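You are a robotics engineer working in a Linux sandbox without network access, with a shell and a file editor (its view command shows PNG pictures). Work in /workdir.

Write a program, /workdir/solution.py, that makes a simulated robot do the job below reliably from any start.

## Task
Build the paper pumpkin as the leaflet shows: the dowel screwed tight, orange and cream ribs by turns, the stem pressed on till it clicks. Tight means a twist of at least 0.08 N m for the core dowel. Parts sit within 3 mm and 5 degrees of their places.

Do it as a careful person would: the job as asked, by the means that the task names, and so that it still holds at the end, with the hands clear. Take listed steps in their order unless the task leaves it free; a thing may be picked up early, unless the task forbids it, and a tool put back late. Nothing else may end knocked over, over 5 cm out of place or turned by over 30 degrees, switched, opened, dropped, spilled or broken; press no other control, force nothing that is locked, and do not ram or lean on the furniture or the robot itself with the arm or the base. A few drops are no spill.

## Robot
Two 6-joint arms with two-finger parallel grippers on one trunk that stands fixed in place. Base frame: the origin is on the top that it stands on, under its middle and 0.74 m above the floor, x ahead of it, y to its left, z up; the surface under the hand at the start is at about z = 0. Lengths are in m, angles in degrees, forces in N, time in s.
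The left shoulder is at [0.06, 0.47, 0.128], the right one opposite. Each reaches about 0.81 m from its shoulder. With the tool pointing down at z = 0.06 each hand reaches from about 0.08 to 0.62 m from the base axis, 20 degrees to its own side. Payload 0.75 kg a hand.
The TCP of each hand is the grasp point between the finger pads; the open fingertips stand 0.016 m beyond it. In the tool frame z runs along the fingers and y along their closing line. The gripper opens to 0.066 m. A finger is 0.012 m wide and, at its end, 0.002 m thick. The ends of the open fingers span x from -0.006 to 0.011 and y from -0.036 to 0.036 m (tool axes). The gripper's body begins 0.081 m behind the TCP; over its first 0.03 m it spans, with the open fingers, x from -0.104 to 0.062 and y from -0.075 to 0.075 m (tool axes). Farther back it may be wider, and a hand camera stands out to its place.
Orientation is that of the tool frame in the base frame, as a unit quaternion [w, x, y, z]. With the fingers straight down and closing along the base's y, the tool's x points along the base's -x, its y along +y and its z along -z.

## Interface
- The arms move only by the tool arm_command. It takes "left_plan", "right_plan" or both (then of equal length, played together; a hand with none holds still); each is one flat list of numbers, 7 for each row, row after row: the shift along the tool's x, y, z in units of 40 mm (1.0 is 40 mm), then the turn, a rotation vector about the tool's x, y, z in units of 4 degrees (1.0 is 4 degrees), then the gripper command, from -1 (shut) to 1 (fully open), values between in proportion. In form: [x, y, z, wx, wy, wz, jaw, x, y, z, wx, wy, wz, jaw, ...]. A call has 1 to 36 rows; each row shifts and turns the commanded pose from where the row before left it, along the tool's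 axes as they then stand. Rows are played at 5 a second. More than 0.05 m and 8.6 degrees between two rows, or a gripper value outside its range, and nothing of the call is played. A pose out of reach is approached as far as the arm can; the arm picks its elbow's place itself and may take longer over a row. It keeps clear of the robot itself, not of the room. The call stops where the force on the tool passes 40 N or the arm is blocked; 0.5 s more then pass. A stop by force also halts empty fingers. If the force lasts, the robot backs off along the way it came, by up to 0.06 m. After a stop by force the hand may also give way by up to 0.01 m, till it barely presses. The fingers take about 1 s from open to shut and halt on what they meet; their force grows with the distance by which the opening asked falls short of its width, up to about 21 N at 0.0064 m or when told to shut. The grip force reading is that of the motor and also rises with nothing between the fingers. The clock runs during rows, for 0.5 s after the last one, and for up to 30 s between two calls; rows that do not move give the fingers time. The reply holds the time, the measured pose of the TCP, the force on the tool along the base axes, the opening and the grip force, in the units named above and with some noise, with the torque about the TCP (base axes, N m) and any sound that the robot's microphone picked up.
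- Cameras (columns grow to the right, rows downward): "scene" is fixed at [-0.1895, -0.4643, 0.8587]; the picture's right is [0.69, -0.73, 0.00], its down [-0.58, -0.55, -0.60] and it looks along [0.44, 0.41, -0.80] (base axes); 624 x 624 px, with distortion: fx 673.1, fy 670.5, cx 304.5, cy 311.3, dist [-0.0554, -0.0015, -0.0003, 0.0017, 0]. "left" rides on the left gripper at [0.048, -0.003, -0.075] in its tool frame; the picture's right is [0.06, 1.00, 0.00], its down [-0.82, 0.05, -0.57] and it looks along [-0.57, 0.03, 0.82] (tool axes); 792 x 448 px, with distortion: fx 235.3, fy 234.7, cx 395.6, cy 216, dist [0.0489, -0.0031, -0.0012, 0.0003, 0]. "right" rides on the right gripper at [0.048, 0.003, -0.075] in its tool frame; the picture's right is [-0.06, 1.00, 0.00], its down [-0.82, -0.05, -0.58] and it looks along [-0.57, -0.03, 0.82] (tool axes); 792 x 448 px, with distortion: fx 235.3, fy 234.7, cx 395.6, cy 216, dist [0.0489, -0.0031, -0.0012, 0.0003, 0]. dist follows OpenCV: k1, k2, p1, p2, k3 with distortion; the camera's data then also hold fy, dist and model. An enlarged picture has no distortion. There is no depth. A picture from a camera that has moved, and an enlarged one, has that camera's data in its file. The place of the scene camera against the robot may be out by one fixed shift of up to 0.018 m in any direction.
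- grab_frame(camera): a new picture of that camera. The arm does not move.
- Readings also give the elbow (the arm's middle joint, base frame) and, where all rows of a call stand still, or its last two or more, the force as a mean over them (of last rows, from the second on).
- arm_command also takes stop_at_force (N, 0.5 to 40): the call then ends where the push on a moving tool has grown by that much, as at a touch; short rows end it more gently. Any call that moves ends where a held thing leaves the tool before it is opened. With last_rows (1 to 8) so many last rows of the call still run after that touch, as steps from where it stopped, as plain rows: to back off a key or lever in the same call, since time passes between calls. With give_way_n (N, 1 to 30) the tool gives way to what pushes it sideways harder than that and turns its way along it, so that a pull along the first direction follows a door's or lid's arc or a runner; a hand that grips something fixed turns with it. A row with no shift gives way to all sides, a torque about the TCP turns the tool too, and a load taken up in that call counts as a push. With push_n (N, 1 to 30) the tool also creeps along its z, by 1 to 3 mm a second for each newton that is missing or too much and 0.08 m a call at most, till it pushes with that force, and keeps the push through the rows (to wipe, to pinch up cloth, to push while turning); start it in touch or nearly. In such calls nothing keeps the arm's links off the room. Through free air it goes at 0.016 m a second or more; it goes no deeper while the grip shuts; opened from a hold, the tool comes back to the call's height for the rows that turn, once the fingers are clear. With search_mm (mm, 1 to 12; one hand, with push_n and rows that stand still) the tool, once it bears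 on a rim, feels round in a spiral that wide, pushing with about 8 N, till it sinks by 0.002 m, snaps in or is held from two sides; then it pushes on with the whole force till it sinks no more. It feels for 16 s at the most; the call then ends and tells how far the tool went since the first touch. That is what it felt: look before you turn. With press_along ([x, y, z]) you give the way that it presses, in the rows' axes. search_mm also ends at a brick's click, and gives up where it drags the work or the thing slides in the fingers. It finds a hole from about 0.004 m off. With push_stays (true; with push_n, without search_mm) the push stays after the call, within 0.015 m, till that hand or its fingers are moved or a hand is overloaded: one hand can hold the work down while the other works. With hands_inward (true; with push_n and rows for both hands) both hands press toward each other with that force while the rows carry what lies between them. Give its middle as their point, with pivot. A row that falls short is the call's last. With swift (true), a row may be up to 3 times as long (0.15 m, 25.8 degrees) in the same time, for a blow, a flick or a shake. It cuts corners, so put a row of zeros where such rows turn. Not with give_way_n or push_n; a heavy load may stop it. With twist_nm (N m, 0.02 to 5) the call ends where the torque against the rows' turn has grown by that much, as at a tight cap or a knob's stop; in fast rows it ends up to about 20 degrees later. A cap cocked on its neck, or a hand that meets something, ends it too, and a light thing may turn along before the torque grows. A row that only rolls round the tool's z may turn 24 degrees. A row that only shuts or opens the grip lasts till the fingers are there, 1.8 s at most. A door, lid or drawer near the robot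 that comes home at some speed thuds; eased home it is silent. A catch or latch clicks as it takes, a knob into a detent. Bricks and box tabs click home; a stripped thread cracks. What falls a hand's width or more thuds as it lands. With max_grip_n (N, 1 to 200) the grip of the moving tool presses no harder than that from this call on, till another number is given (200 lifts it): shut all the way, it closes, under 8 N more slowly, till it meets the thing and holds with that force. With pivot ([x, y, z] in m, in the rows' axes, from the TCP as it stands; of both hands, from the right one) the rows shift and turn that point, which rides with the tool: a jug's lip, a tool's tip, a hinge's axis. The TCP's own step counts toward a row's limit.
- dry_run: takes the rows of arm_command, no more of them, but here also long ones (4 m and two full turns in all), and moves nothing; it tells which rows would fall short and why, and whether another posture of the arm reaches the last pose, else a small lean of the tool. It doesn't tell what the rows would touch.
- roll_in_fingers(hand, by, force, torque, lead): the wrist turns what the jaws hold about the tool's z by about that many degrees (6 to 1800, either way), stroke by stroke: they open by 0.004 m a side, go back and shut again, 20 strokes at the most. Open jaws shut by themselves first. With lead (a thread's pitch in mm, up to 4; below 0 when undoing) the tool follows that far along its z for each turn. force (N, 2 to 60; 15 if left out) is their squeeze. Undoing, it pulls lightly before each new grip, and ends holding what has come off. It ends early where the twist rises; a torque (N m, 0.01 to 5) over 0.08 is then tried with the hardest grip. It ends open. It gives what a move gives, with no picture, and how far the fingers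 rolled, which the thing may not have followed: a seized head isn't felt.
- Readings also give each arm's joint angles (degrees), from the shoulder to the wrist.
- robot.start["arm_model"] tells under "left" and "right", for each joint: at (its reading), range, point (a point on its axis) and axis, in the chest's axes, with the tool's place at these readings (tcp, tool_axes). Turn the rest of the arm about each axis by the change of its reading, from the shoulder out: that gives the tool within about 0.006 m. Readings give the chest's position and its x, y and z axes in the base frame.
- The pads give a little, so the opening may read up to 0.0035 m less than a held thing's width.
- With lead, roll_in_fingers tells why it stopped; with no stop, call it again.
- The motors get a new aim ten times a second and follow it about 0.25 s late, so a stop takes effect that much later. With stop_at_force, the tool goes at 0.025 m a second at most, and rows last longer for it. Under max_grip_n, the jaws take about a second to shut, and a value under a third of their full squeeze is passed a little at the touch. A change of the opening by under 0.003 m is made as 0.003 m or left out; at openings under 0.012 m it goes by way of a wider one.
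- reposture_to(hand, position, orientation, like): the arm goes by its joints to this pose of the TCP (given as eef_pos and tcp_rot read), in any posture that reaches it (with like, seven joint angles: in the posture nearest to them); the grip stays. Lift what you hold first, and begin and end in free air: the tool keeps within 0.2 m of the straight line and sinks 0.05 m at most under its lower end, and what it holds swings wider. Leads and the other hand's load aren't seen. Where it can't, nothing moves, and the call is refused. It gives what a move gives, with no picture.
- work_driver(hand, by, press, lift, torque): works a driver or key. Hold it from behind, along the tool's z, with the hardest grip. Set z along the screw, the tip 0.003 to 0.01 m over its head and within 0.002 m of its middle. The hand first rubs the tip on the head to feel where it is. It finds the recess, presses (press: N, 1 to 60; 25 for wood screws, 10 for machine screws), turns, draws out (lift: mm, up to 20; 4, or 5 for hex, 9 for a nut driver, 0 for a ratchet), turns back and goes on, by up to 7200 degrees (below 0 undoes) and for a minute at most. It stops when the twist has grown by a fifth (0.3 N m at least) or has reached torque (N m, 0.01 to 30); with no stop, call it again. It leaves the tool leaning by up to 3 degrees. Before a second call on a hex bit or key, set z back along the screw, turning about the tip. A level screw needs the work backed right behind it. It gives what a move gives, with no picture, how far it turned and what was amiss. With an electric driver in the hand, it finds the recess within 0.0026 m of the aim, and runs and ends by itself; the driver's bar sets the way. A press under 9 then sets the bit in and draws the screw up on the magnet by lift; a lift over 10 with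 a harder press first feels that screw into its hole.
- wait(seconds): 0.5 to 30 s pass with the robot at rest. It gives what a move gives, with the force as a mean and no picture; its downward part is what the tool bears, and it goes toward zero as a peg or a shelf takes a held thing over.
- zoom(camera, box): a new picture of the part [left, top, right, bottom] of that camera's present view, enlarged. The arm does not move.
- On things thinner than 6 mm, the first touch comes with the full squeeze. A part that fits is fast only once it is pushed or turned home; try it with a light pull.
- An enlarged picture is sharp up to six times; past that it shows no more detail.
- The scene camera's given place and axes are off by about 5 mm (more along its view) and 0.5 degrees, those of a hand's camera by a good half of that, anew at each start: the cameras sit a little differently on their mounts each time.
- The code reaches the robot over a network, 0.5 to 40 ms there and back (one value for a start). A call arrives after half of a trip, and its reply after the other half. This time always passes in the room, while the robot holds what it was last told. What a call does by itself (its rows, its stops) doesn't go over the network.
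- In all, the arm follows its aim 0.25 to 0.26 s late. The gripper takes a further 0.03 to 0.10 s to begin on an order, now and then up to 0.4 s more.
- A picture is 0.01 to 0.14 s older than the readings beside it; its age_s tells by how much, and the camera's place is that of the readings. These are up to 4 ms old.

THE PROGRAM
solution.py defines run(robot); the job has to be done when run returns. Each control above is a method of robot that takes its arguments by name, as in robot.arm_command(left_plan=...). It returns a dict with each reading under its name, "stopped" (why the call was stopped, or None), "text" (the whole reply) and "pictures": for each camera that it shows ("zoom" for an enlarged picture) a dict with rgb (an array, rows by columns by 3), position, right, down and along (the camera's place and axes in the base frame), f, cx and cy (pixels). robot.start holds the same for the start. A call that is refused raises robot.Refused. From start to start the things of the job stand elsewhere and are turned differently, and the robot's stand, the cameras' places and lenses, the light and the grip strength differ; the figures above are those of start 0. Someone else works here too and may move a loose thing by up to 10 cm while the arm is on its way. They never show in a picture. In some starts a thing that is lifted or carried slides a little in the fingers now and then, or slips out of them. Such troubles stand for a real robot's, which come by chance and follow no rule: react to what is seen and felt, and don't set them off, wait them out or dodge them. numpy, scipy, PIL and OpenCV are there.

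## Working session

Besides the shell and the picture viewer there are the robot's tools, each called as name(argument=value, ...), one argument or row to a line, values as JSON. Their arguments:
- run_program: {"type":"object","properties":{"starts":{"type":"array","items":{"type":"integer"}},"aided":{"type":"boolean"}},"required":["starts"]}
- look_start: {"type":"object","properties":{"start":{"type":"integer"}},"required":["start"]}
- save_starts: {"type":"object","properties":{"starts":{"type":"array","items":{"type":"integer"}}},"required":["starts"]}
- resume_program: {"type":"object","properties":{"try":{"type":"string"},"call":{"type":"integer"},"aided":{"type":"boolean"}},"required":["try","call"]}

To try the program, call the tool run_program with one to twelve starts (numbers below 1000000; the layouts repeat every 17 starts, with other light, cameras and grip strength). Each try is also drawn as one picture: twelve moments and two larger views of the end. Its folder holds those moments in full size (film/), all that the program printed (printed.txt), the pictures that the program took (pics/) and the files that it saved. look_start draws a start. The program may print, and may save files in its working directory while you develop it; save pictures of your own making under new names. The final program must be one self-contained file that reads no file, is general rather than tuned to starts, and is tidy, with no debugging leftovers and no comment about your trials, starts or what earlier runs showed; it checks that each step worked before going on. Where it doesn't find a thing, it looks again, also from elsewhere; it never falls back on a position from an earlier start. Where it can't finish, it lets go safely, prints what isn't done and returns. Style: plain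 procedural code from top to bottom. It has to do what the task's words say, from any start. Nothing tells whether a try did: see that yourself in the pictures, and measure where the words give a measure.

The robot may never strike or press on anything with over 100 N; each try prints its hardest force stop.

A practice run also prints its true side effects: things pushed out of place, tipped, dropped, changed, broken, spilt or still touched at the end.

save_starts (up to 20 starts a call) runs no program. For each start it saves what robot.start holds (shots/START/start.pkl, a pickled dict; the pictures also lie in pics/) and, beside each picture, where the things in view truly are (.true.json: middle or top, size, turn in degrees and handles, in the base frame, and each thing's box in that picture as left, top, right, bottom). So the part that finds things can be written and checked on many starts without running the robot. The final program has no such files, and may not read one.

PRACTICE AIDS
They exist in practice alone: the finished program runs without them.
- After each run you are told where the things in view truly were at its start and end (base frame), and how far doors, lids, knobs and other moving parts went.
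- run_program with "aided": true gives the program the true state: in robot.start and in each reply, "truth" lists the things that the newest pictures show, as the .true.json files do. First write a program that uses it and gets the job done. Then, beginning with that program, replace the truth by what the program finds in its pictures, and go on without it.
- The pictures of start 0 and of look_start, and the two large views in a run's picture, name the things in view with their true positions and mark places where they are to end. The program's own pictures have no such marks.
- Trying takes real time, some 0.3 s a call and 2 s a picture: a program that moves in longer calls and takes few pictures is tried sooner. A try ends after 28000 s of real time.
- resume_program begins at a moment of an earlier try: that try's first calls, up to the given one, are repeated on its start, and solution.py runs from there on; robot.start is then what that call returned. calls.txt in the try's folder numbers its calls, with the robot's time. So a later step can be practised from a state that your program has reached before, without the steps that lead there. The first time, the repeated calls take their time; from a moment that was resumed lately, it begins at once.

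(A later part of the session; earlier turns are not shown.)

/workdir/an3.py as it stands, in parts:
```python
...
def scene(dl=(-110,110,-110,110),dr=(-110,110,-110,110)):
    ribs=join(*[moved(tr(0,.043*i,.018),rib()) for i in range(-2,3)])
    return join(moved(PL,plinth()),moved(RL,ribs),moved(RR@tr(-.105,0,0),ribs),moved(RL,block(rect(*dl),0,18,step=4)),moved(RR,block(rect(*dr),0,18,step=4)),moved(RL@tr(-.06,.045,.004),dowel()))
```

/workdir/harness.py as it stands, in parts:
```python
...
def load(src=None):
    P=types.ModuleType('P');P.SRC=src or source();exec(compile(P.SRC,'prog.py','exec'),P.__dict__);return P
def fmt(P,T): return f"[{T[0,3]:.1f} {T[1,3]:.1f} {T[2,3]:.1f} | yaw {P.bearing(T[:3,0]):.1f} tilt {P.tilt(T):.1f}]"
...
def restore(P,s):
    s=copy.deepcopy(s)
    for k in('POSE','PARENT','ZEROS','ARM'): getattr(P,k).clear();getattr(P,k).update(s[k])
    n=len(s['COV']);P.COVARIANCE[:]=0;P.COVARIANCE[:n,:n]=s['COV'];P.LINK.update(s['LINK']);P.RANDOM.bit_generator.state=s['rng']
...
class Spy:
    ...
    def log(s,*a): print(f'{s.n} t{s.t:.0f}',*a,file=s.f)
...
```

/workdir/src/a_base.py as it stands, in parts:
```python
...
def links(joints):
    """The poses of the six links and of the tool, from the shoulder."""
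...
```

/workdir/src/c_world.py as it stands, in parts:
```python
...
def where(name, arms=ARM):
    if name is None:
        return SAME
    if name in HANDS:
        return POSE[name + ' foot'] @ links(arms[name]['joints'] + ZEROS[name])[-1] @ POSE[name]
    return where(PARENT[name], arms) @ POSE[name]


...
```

```bash
cd /workdir && cat src/e_motion.py src/f_job.py
```

```text
# ---------------------------------------------------------------- moving

STIFFNESS = np.array([43e3, 265e3, 227e3, 78e3, 37e3, 10e3])


def shoulder(hand):
    return shift(60, 470 * HANDS[hand], 128)


def reading(reply, hand):
    """The tool's pose from the shoulder, as the motors tell it."""
    pose = shift(*1000 * np.array(reply[hand + '_eef_pos']))
    pose[:3, :3] = Rotation.from_quat(np.roll(reply[hand + '_tcp_rot'], -1)).as_matrix()
    return inv(shoulder(hand)) @ pose


def note(reply):
    """Takes in the readings of a reply."""
    for hand in HANDS:
        ARM[hand].update(joints=joints_for(reading(reply, hand)), width=1000 * reply[hand + '_gripper_width'],
                         force=np.array(reply.get(hand + '_mean force', reply[hand + '_ft_force'])))
        assume(hand, hand + ' foot', SAME, (.2, .2, .2, .07, .07, .07))
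    return reply


def posture(hand, tool):
    """The joint readings at which the tool truly has this pose in the room."""
    joints = joints_for(inv(POSE[hand + ' foot']) @ tool) - ZEROS[hand]
    return np.radians(wrap(np.degrees(joints)))


def tool_at(hand, joints):
    return POSE[hand + ' foot'] @ links(joints + ZEROS[hand])[-1]


def leeway(hand, tool):
    """How many degrees the joints stay short of their limits; below 0 the pose is out of reach."""
    joints = posture(hand, tool)
    return np.degrees(np.minimum(joints - LOWEST, HIGHEST - joints).min())


def softness(joints, push=0):
    """How far the joints' aims must lead to bear the arm and push down, and their play from friction."""
    poses = links(joints)
    tip, span = apply(poses[-1], TIP), norm(poses[3][:2, 3] + poses[-1][:2, 3]) / 2
    torques = [pose[:3, axis] @ np.cross(tip - pose[:3, 3], -push * Z) for pose, axis in zip(poses, AXES)]
    lead = torques / STIFFNESS + np.radians([0, -.0035, .0013, 0, 0, 0]) * span
    return lead, np.radians([.11, .2 + .0013 * span, .25, .13, .16, .11])


def aim_at_reading(hand, reply):
    aim = reading(reply, hand)
    joints = joints_for(aim)
    lead = softness(joints)[0]
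    ARM[hand].update(aim=aim, goal=joints, wish=joints + lead, bias=-lead, slack=np.zeros(6))


def rebase(hand, reply):
    """Makes the arm aim at where it is, when its aim has been lost track of."""
    aim_at_reading(hand, reply)
    try:
        note(LINK['robot'].reposture_to(hand=hand, position=reply[hand + '_eef_pos'],
                                        orientation=reply[hand + '_tcp_rot'], like=reply[hand + '_joint angles']))
    except LINK['robot'].Refused:
        pass


def play(hand, steps, **options):
    """Sends steps of the aim to the robot, as rows."""
    jaw = np.clip(ARM[hand]['opening'] / 33 - 1, -1, 1)
    for first in range(0, len(steps), 36):
        rows = [[*step[:3] / 40, *np.degrees(step[3:]) / 4, jaw] for step in steps[first:first + 36]]
        reply = note(LINK['robot'].arm_command(**{hand + '_plan': np.ravel(rows).tolist()}, **options))
        if reply['stopped']:
            aim_at_reading(hand, reply)
            raise Trouble(f'the {hand} arm {reply["stopped"]}')
        if 'out of reach' in reply['text']:
            rebase(hand, reply)
            raise Trouble(f'the {hand} arm fell short')
    return reply


def drive(hand, postures, push=0, learn=.5, **options):
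    """Takes the arm through the postures, a row each, leading every joint by its sag and its play.

    A share of what the arm misses at the end is learnt for the next move."""
    arm, wishes, slacks, steps = ARM[hand], [ARM[hand]['wish']], [], []
    for joints in postures:
        lead, spare = softness(joints, push)
        wishes.append(joints + lead)
        arm['slack'] = np.clip(arm['slack'] + 2.5 * (wishes[-1] - wishes[-2]), -spare, spare)
        slacks.append(arm['slack'])
    for wish, slack in zip(wishes, slacks + slacks[-1:]):
        aim, length = links(wish + slack + arm['bias'])[-1], 2
        while length > 1:
            step = twist(inv(arm['aim']) @ aim)
            length = max(norm(step[:3]) / 48, np.degrees(norm(step[3:])) / 8.4, 1)
            steps.append(step / np.ceil(length))
            arm['aim'] = arm['aim'] @ motion(steps[-1])
    arm.update(goal=postures[-1], wish=wishes[-1])
    reply = play(hand, steps, **options)
    arm['bias'] = arm['bias'] + learn * np.clip(arm['goal'] - arm['joints'], -.03, .03)
    return reply


def paced(postures, pace):
    """Rows along a list of postures, at most about pace mm apart, easing in and out."""
    fine = np.vstack([np.linspace(a, b, 12, endpoint=False) for a, b in zip(postures, postures[1:])] + [postures[-1]])
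    poses = [links(joints)[-1] for joints in fine]
    steps = np.array([twist(inv(a) @ b) for a, b in zip(poses, poses[1:])])
    costs = np.maximum(norm(steps[:, :3], axis=1) / pace, np.degrees(norm(steps[:, 3:], axis=1)) / min(7.5, pace))
    progress = np.r_[0, np.cumsum(costs + 1e-9)]
    count = int(np.ceil(progress[-1] + .9))
    strides = np.minimum(1, .5 * np.minimum(np.arange(count) + 1, count - np.arange(count)))
    marks = np.cumsum(strides) / strides.sum() * progress[-1]
    return list(np.transpose([np.interp(marks, progress, column) for column in fine.T]))


def surroundings(hand, ignore=(), extra=()):
    """The points and solids of all that this hand must not touch."""
    parts = thing_parts([name for name in THINGS if name not in family(hand) and name not in ignore])
    parts += arm_parts(OTHER[hand]) + list(extra)
    room = [np.array([[0., 0, 1, -LINK['floor']]]), np.array([[0., 1, 0, 640]])]
    return points_of(parts, 6), solids_of(parts) + room


def clearance(hand, tool, around, width=None):
    """The room left round the hand, and what it holds, at a pose."""
    parts = hand_parts(tool, ARM[hand]['width'] if width is None else width)
    parts += [(tool @ POSE[name], SHAPES[KIND[name]]) for name in children(hand)]
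    points = points_of(parts)
    near = around[0][((around[0] > points.min(0) - 30) & (around[0] < points.max(0) + 30)).all(1)]
    return min(distance(points, around[1]), distance(near, solids_of(parts)) if len(near) else 60)


def raised(hand, tool, height):
    """The pose that much higher, leaning toward the shoulder as far as the reach demands."""
    tool = shift(0, 0, height) @ tool
    hinge = unit(np.cross(tool[:3, 3] - shoulder(hand)[:3, 3], Z))
    for _ in range(40):
        joints = posture(hand, tool)
        if joints[2] > LOWEST[2] and joints[4] < HIGHEST[4]:
            break
        tool = about(apply(tool, [0, 0, 60]), turn(hinge, 1)) @ tool
    return tool


def room_along(hand, postures, around):
    """The least clearance on the way through these postures."""
    room = 60
    for start, end in zip(postures, postures[1:]):
        way = np.linspace(start, end, 3 + int(np.max(abs(end - start) * [25, 25, 20, 15, 15, 6])))
        for joints in way[RANDOM.permutation(len(way))]:
            room = min(room, clearance(hand, tool_at(hand, joints), around))
            if room < 8:
                return room
    return room


def travel(hand, tool, pace=30):
    """Goes to a pose through free air: up as far as needed, across (if need be by a detour), and down."""
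    around, here = surroundings(hand), where(hand)
    best = -np.inf, None
    for attempt in range(160):
        level = min(here[2, 3], tool[2, 3]) + 20 * (attempt % 16)
        up, down = ([posture(hand, raised(hand, end, height)) for height in np.linspace(0, max(level - end[2, 3], 0), 6)]
                    for end in (here, tool))
        detour = RANDOM.normal(0, (.1, .06, .06, .05, .05, 0)) * np.sqrt(attempt // 16)
        middle = np.clip((up[-1] + down[-1]) / 2 + detour, LOWEST, HIGHEST)
        room = room_along(hand, [up[-1], middle, down[-1]], around)
        if room > best[0] + 2:
            best = room, up[1:] + [middle] + down[::-1]
        if room > 22:
            break
    if best[0] < 8:
        raise Trouble(f'the {hand} hand has no free way')
    drive(hand, paced([ARM[hand]['goal']] + best[1], pace) + best[1][-1:], learn=.7)


def glide(hand, tool, pace=8, **options):
    """Goes straight to a pose."""
    start = tool_at(hand, ARM[hand]['goal'])
    postures = [posture(hand, start @ motion(twist(inv(start) @ tool) * share)) for share in np.linspace(0, 1, 7)]
    return drive(hand, paced(postures, pace), **options)


def settle(hand, tool, point=TIP, across=.7, height=1.5, tries=8):
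    """Nudges a point of the hand into place."""
    for _ in range(tries):
        miss = apply(tool, point) - apply(where(hand), point)
        if norm(miss[:2]) < across and abs(miss[2]) < height:
            return True
        drive(hand, [posture(hand, tool)])
    return False


def set_jaws(hand, opening, **options):
    ARM[hand]['opening'] = opening
    return play(hand, [np.zeros(6)], **options)


def viewpoint(hand, target, span, azimuth, slant, roll):
    """The tool pose that shows a point above the fingers, from that far off and that way."""
    sight = shift(*target) @ turn(Z, azimuth) @ turn(Y, slant) @ turn(Z, roll - azimuth) @ shift(0, 0, span) @ turn(Y, 180)
    return sight @ turn(Y, 11) @ shift(*-POSE[hand + ' camera'][:3, 3])


def vantage(hand, points, span, slants=(0, 20, 40), dislike=lambda azimuth, slant: slant / 40, extra=()):
    """The handiest free pose from which the hand's camera sees these points."""
    target, around = (points.min(0) + points.max(0)) / 2, surroundings(hand, extra=extra)
    screens = solids_of(thing_parts(THINGS) + arm_parts(OTHER[hand]) + list(extra), -.3)
    views = []
    for slant in slants:
        for azimuth in range(0, 360, 20) if slant else (0,):
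            eye = apply(viewpoint(hand, target, span, azimuth, slant, 0), POSE[hand + ' camera'][:3, 3])
            cost = dislike(azimuth, slant) + 5 * hidden(eye, points, screens).mean()
            for roll in range(0, 360, 30):
                tool = viewpoint(hand, target, span, azimuth, slant, roll)
                if leeway(hand, tool) > 3:
                    views.append((cost + .3 * abs(posture(hand, tool) - ARM[hand]['joints']).max(), len(views), tool))
    for _, _, tool in sorted(views):
        if clearance(hand, tool, around) > 30:
            return tool
    if span > 500:
        raise Trouble(f'the {hand} hand finds no place to look from')
    return vantage(hand, points, span * 1.25, {*slants, 30, 50}, dislike, extra)


def cloud(name, count=40):
    """Some points of a thing, in the room."""
    points = points_of(thing_parts([name]), 1)
    return points[::len(points) // count + 1]


def look(hand, *names, needed=.5):
    """Fits these things to one close picture. Gives for each the share of its edges found."""
    points = np.vstack([cloud(name) for name in names])
    picture = photograph(hand, np.vstack([points + 6 * way for way in (X, Y, Z, -X, -Y, -Z)]), 4)
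    return [track(picture, name, needed) for name in names]


def park(hand):
    travel(hand, shift(250, 400 * HANDS[hand], 260) @ turn(Y, 180))


# ---------------------------------------------------------------- getting to know the arms and the table

def on_table(doubt, degrees):
    return doubt, doubt, .02, .01, .01, degrees


def begin(robot):
    LINK.update(robot=robot, floor=150)
    POSE.clear()
    for hand in HANDS:
        camera, tool = lens_pose(robot.start['pictures'][hand]), reading(robot.start, hand)
        assume(hand + ' foot', None, shoulder(hand), (5, 5, 5, .4, .4, .4))
        assume(hand + ' camera', hand, inv(shoulder(hand) @ tool) @ camera, (3, 3, 5, .35, .35, .35))
        COVARIANCE[SPAN[hand + ' zeros'], SPAN[hand + ' zeros']] = np.diag(np.radians([2, 1, 1, 4, 2, 4]) ** 2)
        ZEROS[hand] = np.zeros(6)
        ARM[hand]['opening'] = 66
        aim_at_reading(hand, robot.start)
    note(robot.start)
    assume('scene camera', None, lens_pose(robot.start['pictures']['scene']), (11, 11, 15, .5, .5, .5))
    assume('pole', None, SAME, np.zeros(6))
    assume('leaflet', None, shift(480, 0, 0), np.zeros(6))
    assume('plinth', None, shift(340, -40, 0), on_table(50, 12))


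def stock_rack(hand):
    """Expects a rack, with its parts, on the hand's own side of the table."""
    rack, side = hand + ' rack', HANDS[hand]
    assume(rack, None, shift(340, 255 * side - 45, 0) @ turn(Z, -90), on_table(30, 12))
    for i, rib in enumerate(RIBS[hand]):
        assume(rib, rack, shift(52 * side - 52.4, 43 * (i - 2), RACK_TOP), (.3, .3, .05, 1, .05, .5))
    if hand == 'left':
        assume('dowel', rack, shift(-60, 45, 4), (.5, .5, .1, 1, 1, .01))


def telling_view(hand, names, boldness):
    """Of some free views of these things, the one whose picture is least certain."""
    around, best = surroundings(hand), []
    while len(best) < 12:
        name = names[RANDOM.integers(len(names))]
        target = apply(where(name), [0, 0, 30])
        home = bearing(shoulder(hand)[:3, 3] - target)
        spin = boldness * RANDOM.uniform(-1, 1, 2)
        tool = viewpoint(hand, target, RANDOM.uniform(270, 370), home + 150 * spin[0], RANDOM.uniform(5, 42),
                         home + 180 + 170 * spin[1])
        if leeway(hand, tool) > 4 and abs(posture(hand, tool)[3]) < 1 and clearance(hand, tool, around) > 35:
            follows = relation(name, hand + ' camera', {hand: {'joints': posture(hand, tool)}})[1]
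            doubt = np.sqrt(np.diag(follows @ COVARIANCE @ follows.T) @ [1, 1, 1, 1e4, 1e4, 1e4])
            best.append((doubt / (6 + abs(posture(hand, tool) - ARM[hand]['joints']).max()), tool))
    return max(best, key=lambda pair: pair[0])[1]


def find_rack(hand):
    """Looks for the hand's rack from above. Its row of ribs also fits one place on, so that is tried too."""
    rack = hand + ' rack'
    for attempt in range(5):
        corners = apply(where(rack), [(x, y, 25) for x, y in rectangle(-110, 110, -110, 110)])
        travel(hand, vantage(hand, corners, 440, (0, 15, 30), lambda azimuth, slant:
                             abs(wrap(azimuth - 140 * attempt)) / 90 + (slant == 0) * 2 if attempt else slant / 30), 40)
        picture = photograph(hand)
        assume(rack, None, POSE[rack], on_table(35, 12))
        if (track(picture, rack, .6) or 0) >= .6:
            trials = []
            for pose in [POSE[rack] @ shift(0, 43 * step, 0) for step in range(-2, 3)]:
                assume(rack, None, pose, on_table(1, .5))
                trials.append((track(picture, rack, 2) or 0, len(trials), pose))
            assume(rack, None, max(trials)[2], on_table(3, 2))
            if (track(picture, rack, .7) or 0) >= .7:
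                return
    raise Trouble(f'the {rack} is not to be found')


def calibrate(hand):
    """Learns the arm's errors from views of the plinth and of its rack."""
    known, good = ['plinth'], 0
    for _ in range(24):
        travel(hand, telling_view(hand, known, min(1, .15 + .25 * good)), 40)
        picture = photograph(hand)
        good += max([track(picture, name, .62) or 0 for name in known]) >= .62
        if good == 3 and len(known) == 1:
            stock_rack(hand)
            find_rack(hand)
            known.append(hand + ' rack')
        if good == 10:
            return
    raise Trouble(f'the {hand} hand does not find the plinth')


def pinch(point, yaw, lean=0, side=0):
    """The tool pose with the fingertips' middle at a point, from above. Its camera lies toward yaw; the
    hand leans toward that by lean, and to the left of it by side."""
    return shift(*point) @ turn(Z, yaw) @ turn(X, -side) @ turn(Y, lean) @ turn(X, 180) @ shift(*-TIP)


def reach_for(hand, name, grasp, opening, rise):
    """Brings the open fingers round a thing from above, looking on the way."""
    for _ in range(4):
        ARM[hand]['opening'] = opening
        travel(hand, raised(hand, where(name) @ grasp, rise + 22))
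        if (look(hand, name)[0] or 0) >= .5:
            break
        ARM[hand]['opening'] = 66
        travel(hand, vantage(hand, cloud(name), 300))
        loosen(name, on_table(50, 3))
        track(photograph(hand), name, .6)
    for height in (rise + 4, 3):
        look(hand, name)
        glide(hand, shift(0, 0, height) @ where(name) @ grasp)
        settle(hand, shift(0, 0, height if height > rise else 0) @ where(name) @ grasp, TIP, 1.5 if height > rise else .7)


def grip(hand, name, force=200):
    set_jaws(hand, 0, max_grip_n=force)
    pose = inv(where(hand)) @ where(name)
    assume(name, hand, pose, (1, 1, 1, 1.5, 1.5, 1.5))


def run(robot):
    begin(robot)
    park('right')
    for hand in HANDS:
        calibrate(hand)
        park(hand)
```

```bash
cd /workdir && cat harness.py solution.py ed.py show.py
```

```text
"""development harness: builds the program from src/, logs and draws"""
import os
for k in('OMP_NUM_THREADS','OPENBLAS_NUM_THREADS'):os.environ[k]='1'
import sys,glob,types,pickle,time,copy,traceback,numpy as np,cv2
cv2.setNumThreads(1)
np.set_printoptions(precision=2,suppress=True,linewidth=200)
def source(): return ''.join(open(f).read() for f in sorted(glob.glob('/workdir/src/*.py')))
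def load(src=None):
    P=types.ModuleType('P');P.SRC=src or source();exec(compile(P.SRC,'prog.py','exec'),P.__dict__);return P
def fmt(P,T): return f"[{T[0,3]:.1f} {T[1,3]:.1f} {T[2,3]:.1f} | yaw {P.bearing(T[:3,0]):.1f} tilt {P.tilt(T):.1f}]"
def tw(P,T): t=P.twist(T);return np.r_[t[:3],np.degrees(t[3:])]
def state(P): return copy.deepcopy(dict(POSE=P.POSE,PARENT=P.PARENT,ZEROS=P.ZEROS,ARM=P.ARM,COV=P.COVARIANCE,LINK={k:v for k,v in P.LINK.items() if k!='robot'},rng=P.RANDOM.bit_generator.state))
def restore(P,s):
    s=copy.deepcopy(s)
    for k in('POSE','PARENT','ZEROS','ARM'): getattr(P,k).clear();getattr(P,k).update(s[k])
    n=len(s['COV']);P.COVARIANCE[:]=0;P.COVARIANCE[:n,:n]=s['COV'];P.LINK.update(s['LINK']);P.RANDOM.bit_generator.state=s['rng']
def base(p): return np.clip(p['rgb'][...,::-1]*(215/np.percentile(p['rgb'],97)),0,255).astype(np.uint8).copy()
def dots(P,p,name,im,col,most=400):
    E=P.outline_in(p,name,most);V=P.inv(P.where(p['camera'],p['arms']))@P.where(name,p['arms'])
    for u in P.pixels(p,P.apply(V,E[:,:3])): cv2.circle(im,(int(u[0]*16),int(u[1]*16)),10,col,-1,cv2.LINE_AA,4)
    return len(E)
class Spy:
    def __init__(s,robot,P,n=0): s.r=robot;s.P=P;s.n=n;s.start=robot.start;s.Refused=robot.Refused;s.t=0;s.truth={};s.f=open('log.txt','w',buffering=1);s.last=None
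    def log(s,*a): print(f'{s.n} t{s.t:.0f}',*a,file=s.f)
    def __getattr__(s,name):
        def f(**a):
            s.n+=1
            try: r=getattr(s.r,name)(**a)
            except Exception as e: s.log('REFUSED',name,e);raise
            s.t=r.get('time',s.t);s.last=r
            if r.get('truth'): s.truth=r['truth']
            if name!='zoom':
                x=[l for l in r['text'].split('\n') if not l.startswith(('time:','left_','right_','chest ','left joints','right joints'))]
                if x: s.log('TEXT',name,' / '.join(x))
            return r
        return f
def attach(robot,n=0):
    P=load();open('prog.py','w').write(P.SRC);R=Spy(robot,P,n);P.log=R.log;P.fmt=lambda T:fmt(P,T);P.tw=lambda T:tw(P,T)
    for d in('o','k'):os.makedirs(d,exist_ok=True)
    ph,trk=P.photograph,P.track
    def photograph(*a,**k):
        p=ph(*a,**k);p['id']=R.n
        pickle.dump(({k:p[k] for k in('f','cx','cy','eye','arms')},cv2.imencode('.jpg',p['rgb'],[1,96,cv2.IMWRITE_JPEG_SAMPLING_FACTOR,cv2.IMWRITE_JPEG_SAMPLING_FACTOR_444])[1],state(P)),open(f'k/p{R.n}.pkl','wb'));return p
    def track(p,name,*a,**k):
        im=p.setdefault('im',base(p));dots(P,p,name,im,(255,0,255),100);T=P.inv(P.where(p['camera'],p['arms']))@P.where(name,p['arms']);t=time.process_time()
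        q=trk(p,name,*a,**k);t=time.process_time()-t;n=dots(P,p,name,im,(0,255,255))
        cv2.putText(im,str(p['id']),(3,15),0,.55,(0,0,255),2);cv2.imwrite(f'o/{p["id"]}.jpg',im)
        R.log('track',p['id'],p['eye'],name,'none' if q is None else f'{q:.2f}',n,tw(P,P.inv(T)@P.inv(P.where(p['camera'],p['arms']))@P.where(name,p['arms'])),f'{t:.1f}s');return q
    P.photograph,P.track=photograph,track
    def mark(tag):
        R.log('MARK',tag);pickle.dump((state(P),R.start),open(f'k/m{R.n}.pkl','wb'))
    P.mark=mark
    return P,R
def resume(robot,run,n):
    P,R=attach(robot,n);s,R.start=pickle.load(open(f'/workdir/runs/{run}/k/m{n}.pkl','rb'));restore(P,s);P.LINK['robot']=R;return P,R
def picture(P,run,n,st=True):
    p,j,s=pickle.load(open(glob.glob(f'/workdir/runs/{run}/k/p{n}.pkl')[0],'rb'))
    if st:restore(P,s)
    p['rgb']=cv2.imdecode(j,1);p['id']=n;p.setdefault('eye',p.get('hand'));return P.develop(p)
def report(P):
    for h in P.HANDS: P.log(h,'zeros',np.degrees(P.ZEROS[h]),'foot',tw(P,P.inv(P.shoulder(h))@P.POSE[h+' foot']),'cam',P.POSE[h+' camera'][:3,3],'sd',np.sqrt(np.diag(P.COVARIANCE)[P.SPAN[h+' camera']][:3]))
    for n in P.THINGS[:-2]:
        if n in P.POSE and not(P.KIND[n]=='rib' and 'rack' in str(P.PARENT[n])): P.log(n,P.PARENT[n],fmt(P,P.where(n)))
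def into(P,g): g.update({k:v for k,v in P.__dict__.items() if k!='run' and k[0]!='_'})
def truth(R,key,near=None):
    c=[t for t in R.truth if key in t['name']]
    if near is not None and c: c=[min(c,key=lambda t:np.linalg.norm(np.array(t['centre'])*1e3-near))]
    return [([round(1e3*x) for x in t['centre']],t['yaw'],t['tilt']) for t in c]
def adopt(P):
    for h in P.HANDS:
        a=P.ARM[h];q=a['joints'];w=P.joints_for(a['aim']);a.update(goal=q,wish=q+P.softness(q)[0],bias=w-q-P.softness(q)[0],slack=np.zeros(6))
import sys;sys.path.insert(0,'/workdir')
from harness import *
def run(robot):
    P,R=attach(robot);into(P,globals())
    P.run(R);LINK['floor']=0
    for n in('plinth','left rack','plinth'): P.track(P.photograph('scene',cloud(n),25),n)
    P.photograph('scene');mark('cal');report(P);log(R.last['pictures']['zoom']['rgb'].shape)
    for h in HANDS:
        set_jaws(h,0);set_jaws(h,0);log('grip',R.last[h+'_grip_force']);set_jaws(h,66)
        for x,y in ((230,400),(450,380),(430,100),(200,120)):
            pts=np.array([(a,b,10) for a,b in rectangle(x-130,x+130,y*HANDS[h]-150,y*HANDS[h]+150)],float)
            travel(h,vantage(h,pts,380),40);P.photograph(h,pts);pickle.dump(R.truth,open(f'k/t{R.n}.pkl','wb'))
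        park(h)
import glob,re
def sub(a,b):
    fs=[f for f in glob.glob('/workdir/src/*.py') if a in open(f).read()]
    assert len(fs)==1 and open(fs[0]).read().count(a)==1,(len(fs),a)
    s=open(fs[0]).read();open(fs[0],'w').write(s.replace(a,b))
def fn(text,after=None):
    """replace top-level functions by name, or add them after another one"""
    for t in re.split(r'\n\n\n(?=def )',text.strip('\n')):
        name=re.match(r'def (\w+)',t)[1]
        for key in(name,after):
            pat=re.compile(r'^def %s\(.*?(?=\n\n\n|\n*\Z)'%key,re.S|re.M)
            fs=[f for f in glob.glob('/workdir/src/*.py') if pat.search(open(f).read())]
            if fs:
                s=open(fs[0]).read();open(fs[0],'w').write(pat.sub(lambda m:t if key==name else m[0]+'\n\n\n'+t,s,1));break
        else: raise Exception('where to put '+name)
        after=name
def rm(name):
    pat=re.compile(r'^def %s\(.*?(\n\n\n|\Z)'%name,re.S|re.M)
    for f in glob.glob('/workdir/src/*.py'): s=open(f).read();open(f,'w').write(pat.sub('',s,1))
# show.py run cols scale ids... (raw pictures; id with suffix o = overlay)
from harness import *
os.system('rm -f v/a.png');run,cols,sc=sys.argv[1],int(sys.argv[2]),float(sys.argv[3]);ims=[]
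for a in sys.argv[4:]:
    if '_' in a: run=a;continue
    d=glob.glob(f'runs/{run}')[0]
    if a.endswith('o') and os.path.exists(f'{d}/o/{a[:-1]}.jpg'): im=cv2.imread(f'{d}/o/{a[:-1]}.jpg')
    else: a=a.rstrip('o');im=base({'rgb':cv2.imdecode(pickle.load(open(f'{d}/k/p{a}.pkl','rb'))[1],1)});cv2.putText(im,a,(3,15),0,.55,(0,0,255),2)
    im=cv2.resize(im,(448,448),interpolation=cv2.INTER_AREA) if im.shape[0]>500 else im;im=cv2.copyMakeBorder(im,0,9,0,400,0)[:448,:792]
    ims.append(cv2.resize(im,None,fx=sc,fy=sc,interpolation=cv2.INTER_AREA))
while len(ims)%cols:ims.append(ims[0]*0)
if os.path.exists('v/a.png'):os.remove('v/a.png')
cv2.imwrite('v/a.png',np.vstack([np.hstack(ims[i:i+cols]) for i in range(0,len(ims),cols)]))
```

```bash
cd /workdir && ls runs | tail -8; grep -h "TEXT" runs/033_start1/log.txt | cut -c1-250 | tail -8; echo; grep -h "TEXT" runs/033_start12/log.txt | cut -c1-250 | head -5; cat > an14.py <<'E'
from harness import *
P=load()
for run,ids in (('033_start1',range(28,42)),('033_start12',range(28,44))):
    for n in ids:
        f=f'runs/{run}/k/p{n}.pkl'
        if os.path.exists(f):
            p,j,s=pickle.load(open(f,'rb'));restore(P,s)
            q=p['arms']['right']['joints'];L=P.links(q+P.ZEROS['right'])
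            print(run,n,np.degrees(q).round(0),'elbow',(P.POSE['right foot']@L[2])[:3,3].round(),fmt(P,P.where('right')))
E
python3 an14.py; ls runs/033_start1 runs/033_start1/film; tail -5 runs/033_start1/calls.txt | cut -c1-200
```

```text
030_start0
031_start0
032_start0
033_start1
033_start12
033_start3
033_start7
033_start9
41 t78 TEXT arm_command the right upper arm leant on something, up to 29 N / stops so far: 1 / stopped in row 14 (right hand): the arm was blocked; the commanded pose is now the measured one

37 t83 TEXT arm_command the right upper arm leant on something, up to 39 N / hardest press of base, trunk or arm so far: 39 N
39 t88 TEXT arm_command the right upper arm leant on something, up to 41 N / hardest press of base, trunk or arm so far: 41 N
41 t92 TEXT arm_command hardest press of base, trunk or arm so far: 41 N
43 t97 TEXT arm_command hardest press of base, trunk or arm so far: 41 N
45 t100 TEXT arm_command hardest press of base, trunk or arm so far: 41 N
033_start1 28 [ 62.  16.  57.  -6. 103. -65.] elbow [ 129. -343.  397.] [298.3 -81.4 286.6 | yaw -58.4 tilt 170.3]
033_start1 30 [ 85.  37.  42. -33. 115. -76.] elbow [  82. -239.  332.] [210.2 2.3 231.2 | yaw -35.7 tilt 144.7]
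033_start1 32 [  40.  -10.   71.   -5.  114. -148.] elbow [  67. -465.  432.] [305.0 -295.8 386.5 | yaw 0.1 tilt 168.6]
033_start1 34 [  -0.    1.   84.   23.  108. -152.] elbow [ 128. -466.  425.] [392.2 -396.8 268.5 | yaw -26.5 tilt 157.6]
033_start1 36 [  41.  -14.  101.   17.   72. -159.] elbow [  56. -477.  433.] [304.8 -183.1 273.5 | yaw 10.5 tilt 151.5]
033_start1 38 [ 47.   8.  85. -11. 106. -71.] elbow [ 133. -395.  416.] [331.2 -240.6 217.7 | yaw -67.3 tilt 160.1]
033_start1 40 [-16. -11.  97.  32. 109.  -6.] elbow [  69. -469.  433.] [339.2 -443.1 281.1 | yaw 173.0 tilt 148.7]
033_start12 28 [ 84.   5.  87. -22.  83.  53.] elbow [  71. -380.  423.] [188.8 -75.4 231.4 | yaw -138.4 tilt 153.2]
033_start12 30 [ 76. -13. 101. -16.  70. -78.] elbow [  62. -474.  434.] [212.5 -128.0 269.1 | yaw -21.9 tilt 151.1]
033_start12 32 [  42.   -5.   66.   -7.  114. -108.] elbow [  88. -442.  433.] [313.6 -280.7 382.6 | yaw -29.8 tilt 169.1]
033_start12 34 [  9. -22. 114.  20.  83.  19.] elbow [  11. -473.  430.] [310.6 -364.7 229.3 | yaw 174.2 tilt 163.8]
033_start12 36 [ 88. -14. 109. -31. 101. -58.] elbow [  70. -480.  432.] [184.0 -237.8 251.3 | yaw -33.7 tilt 140.9]
033_start12 38 [ 87. -33. 120. -25.  93.  84.] elbow [  66. -573.  414.] [173.4 -288.7 249.0 | yaw -172.2 tilt 150.5]
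033_start12 40 [ 89. -25. 119. -31.  64. -49.] elbow [  70. -536.  425.] [172.6 -164.3 248.5 | yaw -34.0 tilt 140.5]
033_start12 42 [  1. -19. 112.  25.  85. -92.] elbow [  26. -463.  430.] [325.3 -380.8 227.3 | yaw -82.8 tilt 160.1]
runs/033_start1:
calls.txt
film
film.png
k
log.txt
o
pics
printed.txt
prog.py
solution.py

runs/033_start1/film:
00_0s.png
01_5s.png
02_14s.png
03_23s.png
04_29s.png
05_37s.png
06_49s.png
07_56s.png
08_63s.png
09_70s.png
10_78s.png
11_78s.png
37 69.6 s arm_command
38 69.7 s zoom
39 74.5 s arm_command
40 74.5 s zoom
41 78.2 s arm_command
```

```bash
cd /workdir && python3 -c "
import cv2,numpy as np
a=cv2.imread('runs/033_start1/film/11_78s.png');print(a.shape)
b=cv2.imread('runs/033_start1/film.png');print(b.shape)
h=b.shape[0];cv2.imwrite('v/a.png',b[int(h*.5):])
"
```

```text
(400, 640, 3)
(1000, 1280, 3)
```

View /workdir/v/a.png

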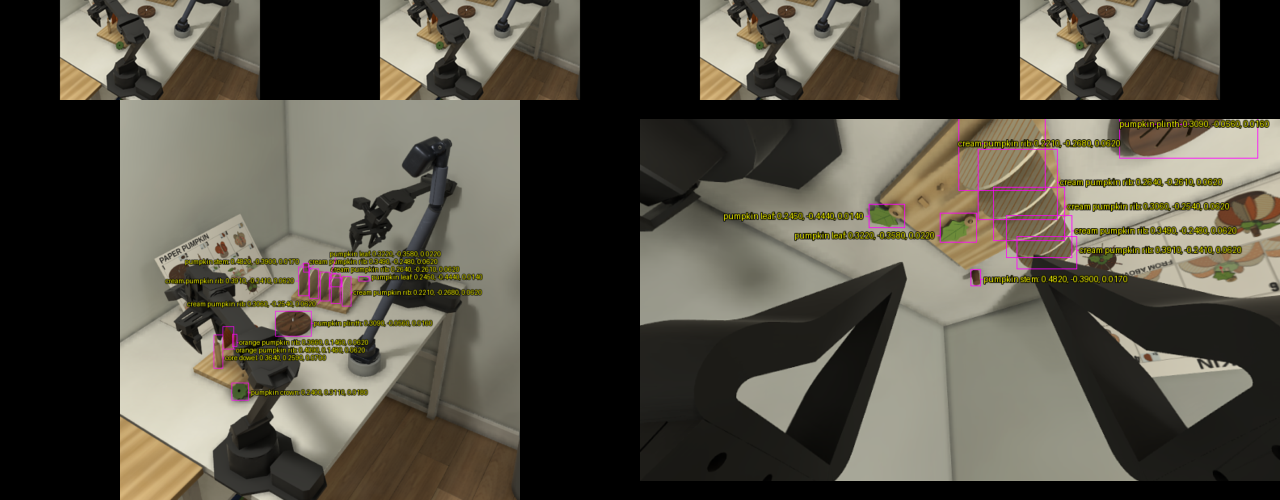

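```bash
cd /workdir && python3 -c "
import cv2,numpy as np,pickle,glob
a=cv2.imread('runs/033_start1/film/11_78s.png');b=cv2.imread('runs/033_start1/film/00_0s.png');c=cv2.imread('runs/033_start12/film/00_0s.png')
cv2.imwrite('v/a.png',np.hstack([cv2.resize(x[:330,270:520],None,fx=2,fy=2,interpolation=cv2.INTER_CUBIC) for x in (a,b,c)]))
for f in sorted(glob.glob('shots/*/start.pkl'))[:20]:
    s=pickle.load(open(f,'rb'));print(f,s['pictures']['scene']['position'],np.round(s['pictures']['scene']['along'],2))
"
```

```text
shots/0/start.pkl [-0.1895 -0.4643  0.8587] [ 0.44  0.41 -0.8 ]
shots/1/start.pkl [-0.5208  1.0709  1.0471] [ 0.45 -0.7  -0.56]
shots/10/start.pkl [-0.5584  1.5717  1.1844] [ 0.38 -0.78 -0.49]
shots/11/start.pkl [-0.5013  0.7049  1.3813] [ 0.44 -0.51 -0.74]
shots/12/start.pkl [-0.1949 -0.4864  0.78  ] [ 0.42  0.45 -0.79]
shots/13/start.pkl [-0.0442  0.3486  0.8678] [ 0.33 -0.5  -0.8 ]
shots/14/start.pkl [-0.3802  1.3822  1.5279] [ 0.29 -0.71 -0.65]
shots/15/start.pkl [-0.5626  1.3177  1.5005] [ 0.4  -0.66 -0.63]
shots/16/start.pkl [-0.4632  0.72    1.3994] [ 0.39 -0.49 -0.78]
shots/2/start.pkl [0.0856 0.0358 1.0167] [ 0.13 -0.14 -0.98]
shots/3/start.pkl [-0.464  0.879  1.351] [ 0.41 -0.57 -0.72]
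shots/4/start.pkl [-0.5835  1.5199  1.2949] [ 0.36 -0.75 -0.55]
shots/5/start.pkl [ 0.0376 -0.0138  0.9997] [ 0.21 -0.11 -0.97]
shots/6/start.pkl [0.0559 0.1568 0.9722] [ 0.2  -0.29 -0.93]
shots/7/start.pkl [-0.2647  0.5815  1.2367] [ 0.38 -0.42 -0.82]
shots/8/start.pkl [-0.3552  1.09    1.099 ] [ 0.38 -0.73 -0.57]
shots/9/start.pkl [-0.3432  1.1314  1.0433] [ 0.37 -0.76 -0.54]
```

View /workdir/v/a.png

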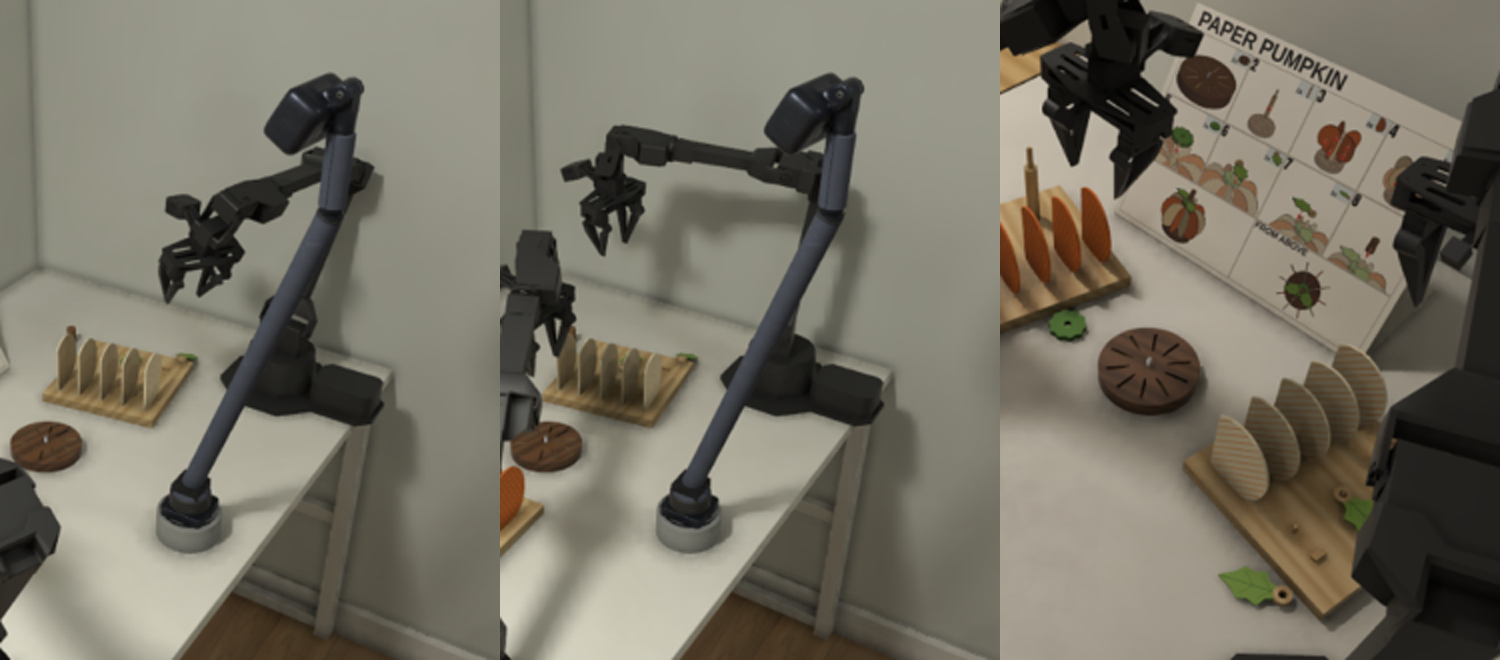

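```bash
cd /workdir; ls runs/033_start{3,7,9,12}/k | grep '^t' | tr '\n' ' '; python3 show.py 033_start3 3 .62 60 66 71 73 033_start7 68 73 033_start9 80 85 87 033_start12 62 67 69
```

```text
t56.pkl t58.pkl t60.pkl t62.pkl t68.pkl t70.pkl t72.pkl t74.pkl t60.pkl t62.pkl t64.pkl t66.pkl t72.pkl t74.pkl t76.pkl t78.pkl t62.pkl t64.pkl t66.pkl t68.pkl t74.pkl t76.pkl t78.pkl t80.pkl t74.pkl t76.pkl t78.pkl t80.pkl t86.pkl t88.pkl t90.pkl t92.pkl Traceback (most recent call last):
  File "/workdir/show.py", line 8, in <module>
    else: a=a.rstrip('o');im=base({'rgb':cv2.imdecode(pickle.load(open(f'{d}/k/p{a}.pkl','rb'))[1],1)});cv2.putText(im,a,(3,15),0,.55,(0,0,255),2)
                                                                  ~~~~^^^^^^^^^^^^^^^^^^^^^^^^
FileNotFoundError: [Errno 2] No such file or directory: 'runs/033_start3/k/p71.pkl'
```

View /workdir/v/a.png

```text
The path /workdir/v/a.png does not exist. Please provide a valid path.
```

```bash
cd /workdir && python3 show.py 033_start3 3 .62 62 68 70 033_start7 68 74 76 033_start9 80 86 88 033_start12 66 72 74
```

```text
Traceback (most recent call last):
  File "/workdir/show.py", line 8, in <module>
    else: a=a.rstrip('o');im=base({'rgb':cv2.imdecode(pickle.load(open(f'{d}/k/p{a}.pkl','rb'))[1],1)});cv2.putText(im,a,(3,15),0,.55,(0,0,255),2)
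                                                                  ~~~~^^^^^^^^^^^^^^^^^^^^^^^^
FileNotFoundError: [Errno 2] No such file or directory: 'runs/033_start3/k/p68.pkl'
```

View /workdir/v/a.png

```text
The path /workdir/v/a.png does not exist. Please provide a valid path.
```

```bash
cd /workdir && for s in 3 7 9 12; do echo $s $(ls runs/033_start$s/k | grep '^t'); done; python3 show.py 033_start12 3 .62 62 68 70 033_start3 66 72 74 033_start7 68 74 76 033_start9 80 86 88
```

```text
3 t60.pkl t62.pkl t64.pkl t66.pkl t72.pkl t74.pkl t76.pkl t78.pkl
7 t62.pkl t64.pkl t66.pkl t68.pkl t74.pkl t76.pkl t78.pkl t80.pkl
9 t74.pkl t76.pkl t78.pkl t80.pkl t86.pkl t88.pkl t90.pkl t92.pkl
12 t56.pkl t58.pkl t60.pkl t62.pkl t68.pkl t70.pkl t72.pkl t74.pkl
```

View /workdir/v/a.png

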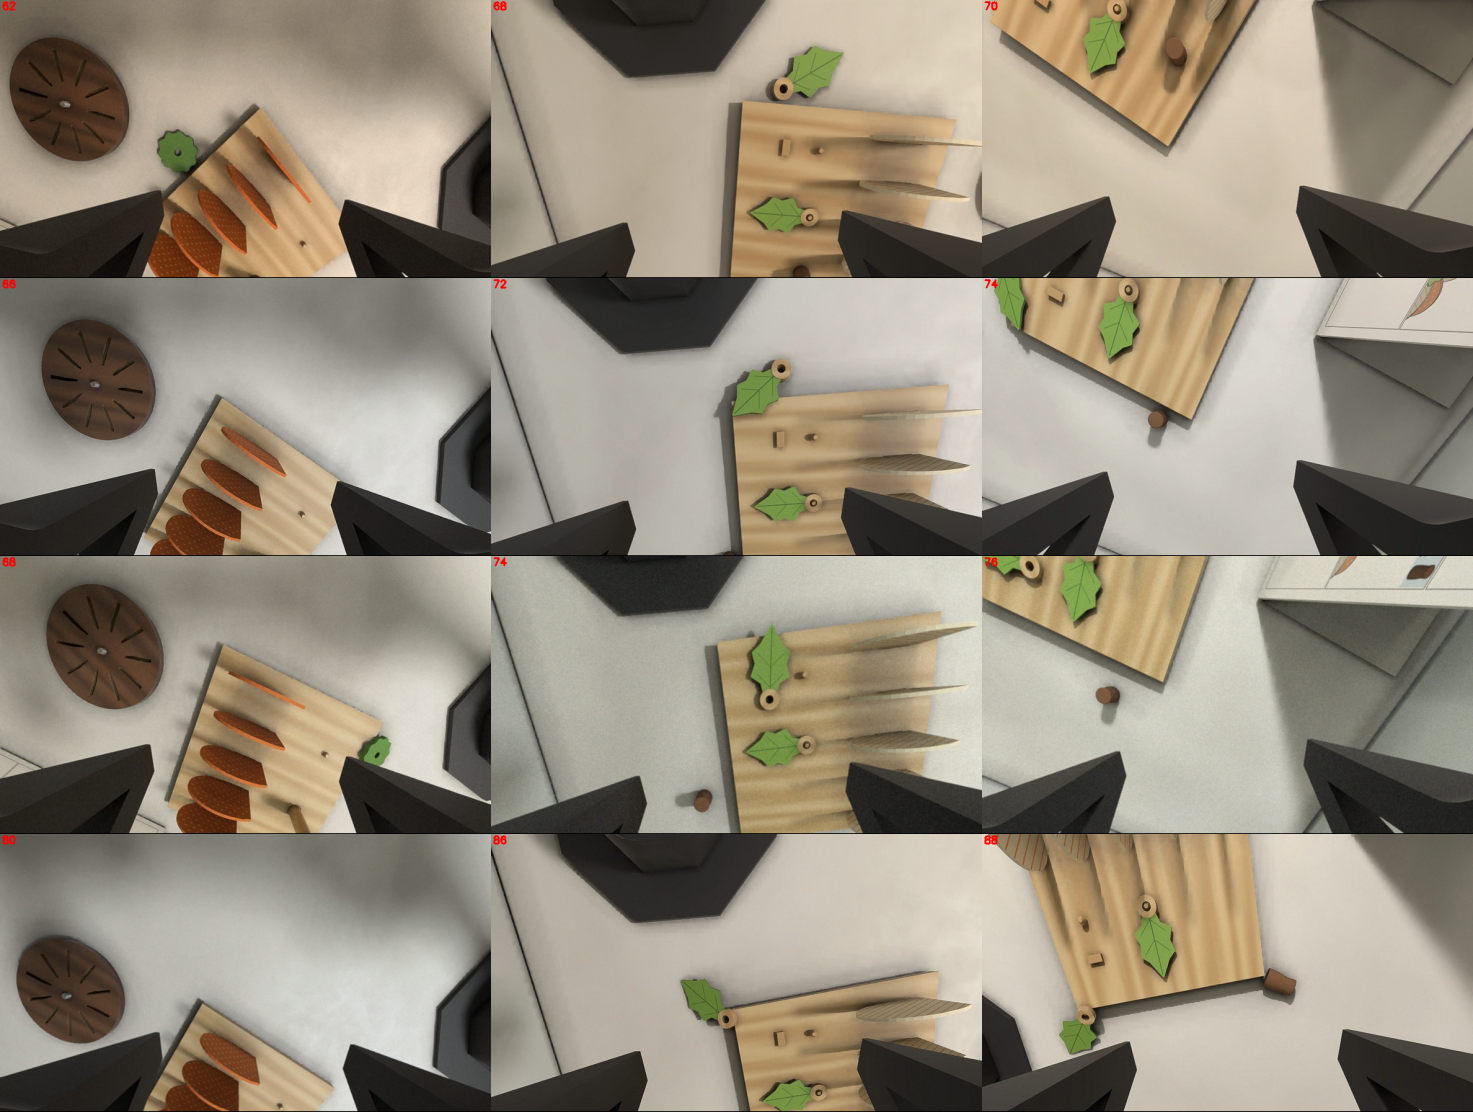

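```bash
cd /workdir && ls shots/0 shots/0/pics; python3 - <<'E'
import json,glob,pickle
t=json.load(open(glob.glob('shots/0/pics/*scene.true.json')[0]));print(str(t)[:700])
t=pickle.load(open('runs/033_start12/k/t70.pkl','rb'));print(t[0])
E
cat > an15.py <<'E'
from harness import *
import json
def tones(rgb):
    s=cv2.GaussianBlur(np.float32(rgb),(0,0),1)+4
    L=np.log(s);v=s.min(2)
    w=np.median(L[v>=np.percentile(v,85)],0)
    L=L-w
    return np.dstack([L[...,0]-L[...,1],L[...,1]-L[...,2],L[...,1]]),np.exp(w)
from collections import defaultdict
D=defaultdict(list)
for f in sorted(glob.glob('shots/*/pics/*.true.json')):
    rgb=cv2.imread(f.replace('.true.json','.png'))[...,::-1];T,w=tones(rgb);t=json.load(open(f));t=t if isinstance(t,list) else t['things']
    D['white'].append([np.log(w[0]/w[1]),np.log(w[1]/w[2]),w[1]])
    for o in t:
        b=o['box'];k=[k for k in('crown','leaf','stem','plinth') if k in o['name']]
        if not k or 'leaflet' in o['name']:continue
        b=np.array(b,float);c=(b[:2]+b[2:])/2;h=(b[2:]-b[:2])*.2
        if h.min()<1.5:continue
        D[k[0]].append(np.median(T[int(c[1]-h[1]):int(c[1]+h[1])+1,int(c[0]-h[0]):int(c[0]+h[0])+1].reshape(-1,3),0))
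for k,v in D.items(): print(k,len(v));print(np.percentile(v,[0,10,50,90,100],axis=0).T)
E
python3 an15.py
```

```text
shots/0:
pics
start.pkl

shots/0/pics:
000_left.json
000_left.png
000_left.true.json
000_right.json
000_right.png
000_right.true.json
000_scene.json
000_scene.png
000_scene.true.json
{'time_s': 0.0, 'things': [{'name': 'pumpkin plinth', 'centre': [0.384, -0.026, 0.016], 'size': [0.124, 0.124, 0.032], 'yaw': -70.0, 'tilt': 0, 'foot_top_z': [0.0, 0.032], 'box': [314, 236, 390, 301]}, {'name': 'orange pumpkin rib', 'centre': [0.274, 0.162, 0.062], 'size': [0.079, 0.003, 0.114], 'yaw': -89.0, 'tilt': 0, 'foot_top_z': [0.005, 0.119], 'box': [202, 193, 240, 248]}, {'name': 'cream pumpkin rib', 'centre': [0.317, -0.248, 0.062], 'size': [0.079, 0.003, 0.114], 'yaw': -90.0, 'tilt': 0, 'foot_top_z': [0.005, 0.119], 'box': [416, 317, 468, 375]}, {'name': 'orange pumpkin rib', 'centre': [0.317, 0.163, 0.062], 'size': [0.079, 0.003, 0.114], 'yaw': -89.0, 'tilt': 0, 'foot_top_z': [0.0
{'name': 'pumpkin plinth', 'centre': [0.292, -0.06, 0.016], 'size': [0.124, 0.124, 0.032], 'yaw': -73.0, 'tilt': 0, 'foot_top_z': [0.0, 0.032]}Traceback (most recent call last):
  File "/workdir/an15.py", line 15, in <module>
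    b=o['box'];k=[k for k in('crown','leaf','stem','plinth') if k in o['name']]
      ~^^^^^^^
KeyError: 'box'
```

```bash
cd /workdir && sed -i "s/b=o\['box'\];/b=o.get('box',[0,0,0,0]);/" an15.py && python3 an15.py; python3 - <<'E'
import cv2,numpy as np
ims=[]
for s in range(17):
    a=cv2.imread(f'/workdir/shots/{s}/pics/000_scene.png');print(a.shape,end='');a=cv2.resize(a,(312,312),interpolation=cv2.INTER_AREA);cv2.putText(a,str(s),(3,15),0,.55,(0,0,255),2);ims.append(a)
ims.append(a*0)
cv2.imwrite('/workdir/v/a.png',np.vstack([np.hstack(ims[i:i+6]) for i in range(0,18,6)]))
E
```

```text
white 51
[[ -0.04  -0.     0.04   0.07   0.11]
 [  0.02   0.05   0.08   0.12   0.16]
 [150.98 173.02 200.52 222.71 255.74]]
plinth 50
[[nan nan nan nan nan]
 [nan nan nan nan nan]
 [nan nan nan nan nan]]
leaf 78
[[nan nan nan nan nan]
 [nan nan nan nan nan]
 [nan nan nan nan nan]]
stem 36
[[nan nan nan nan nan]
 [nan nan nan nan nan]
 [nan nan nan nan nan]]
crown 37
[[nan nan nan nan nan]
 [nan nan nan nan nan]
 [nan nan nan nan nan]]
(624, 624, 3)(624, 624, 3)(624, 624, 3)(624, 624, 3)(624, 624, 3)(624, 624, 3)(624, 624, 3)(624, 624, 3)(624, 624, 3)(624, 624, 3)(624, 624, 3)(624, 624, 3)(624, 624, 3)(624, 624, 3)(624, 624, 3)(624, 624, 3)(624, 624, 3)
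numpy/_core/fromnumeric.py:3860: RuntimeWarning: Mean of empty slice.
  return _methods._mean(a, axis=axis, dtype=dtype,
numpy/_core/_methods.py:136: RuntimeWarning: invalid value encountered in divide
  ret = um.true_divide(
```

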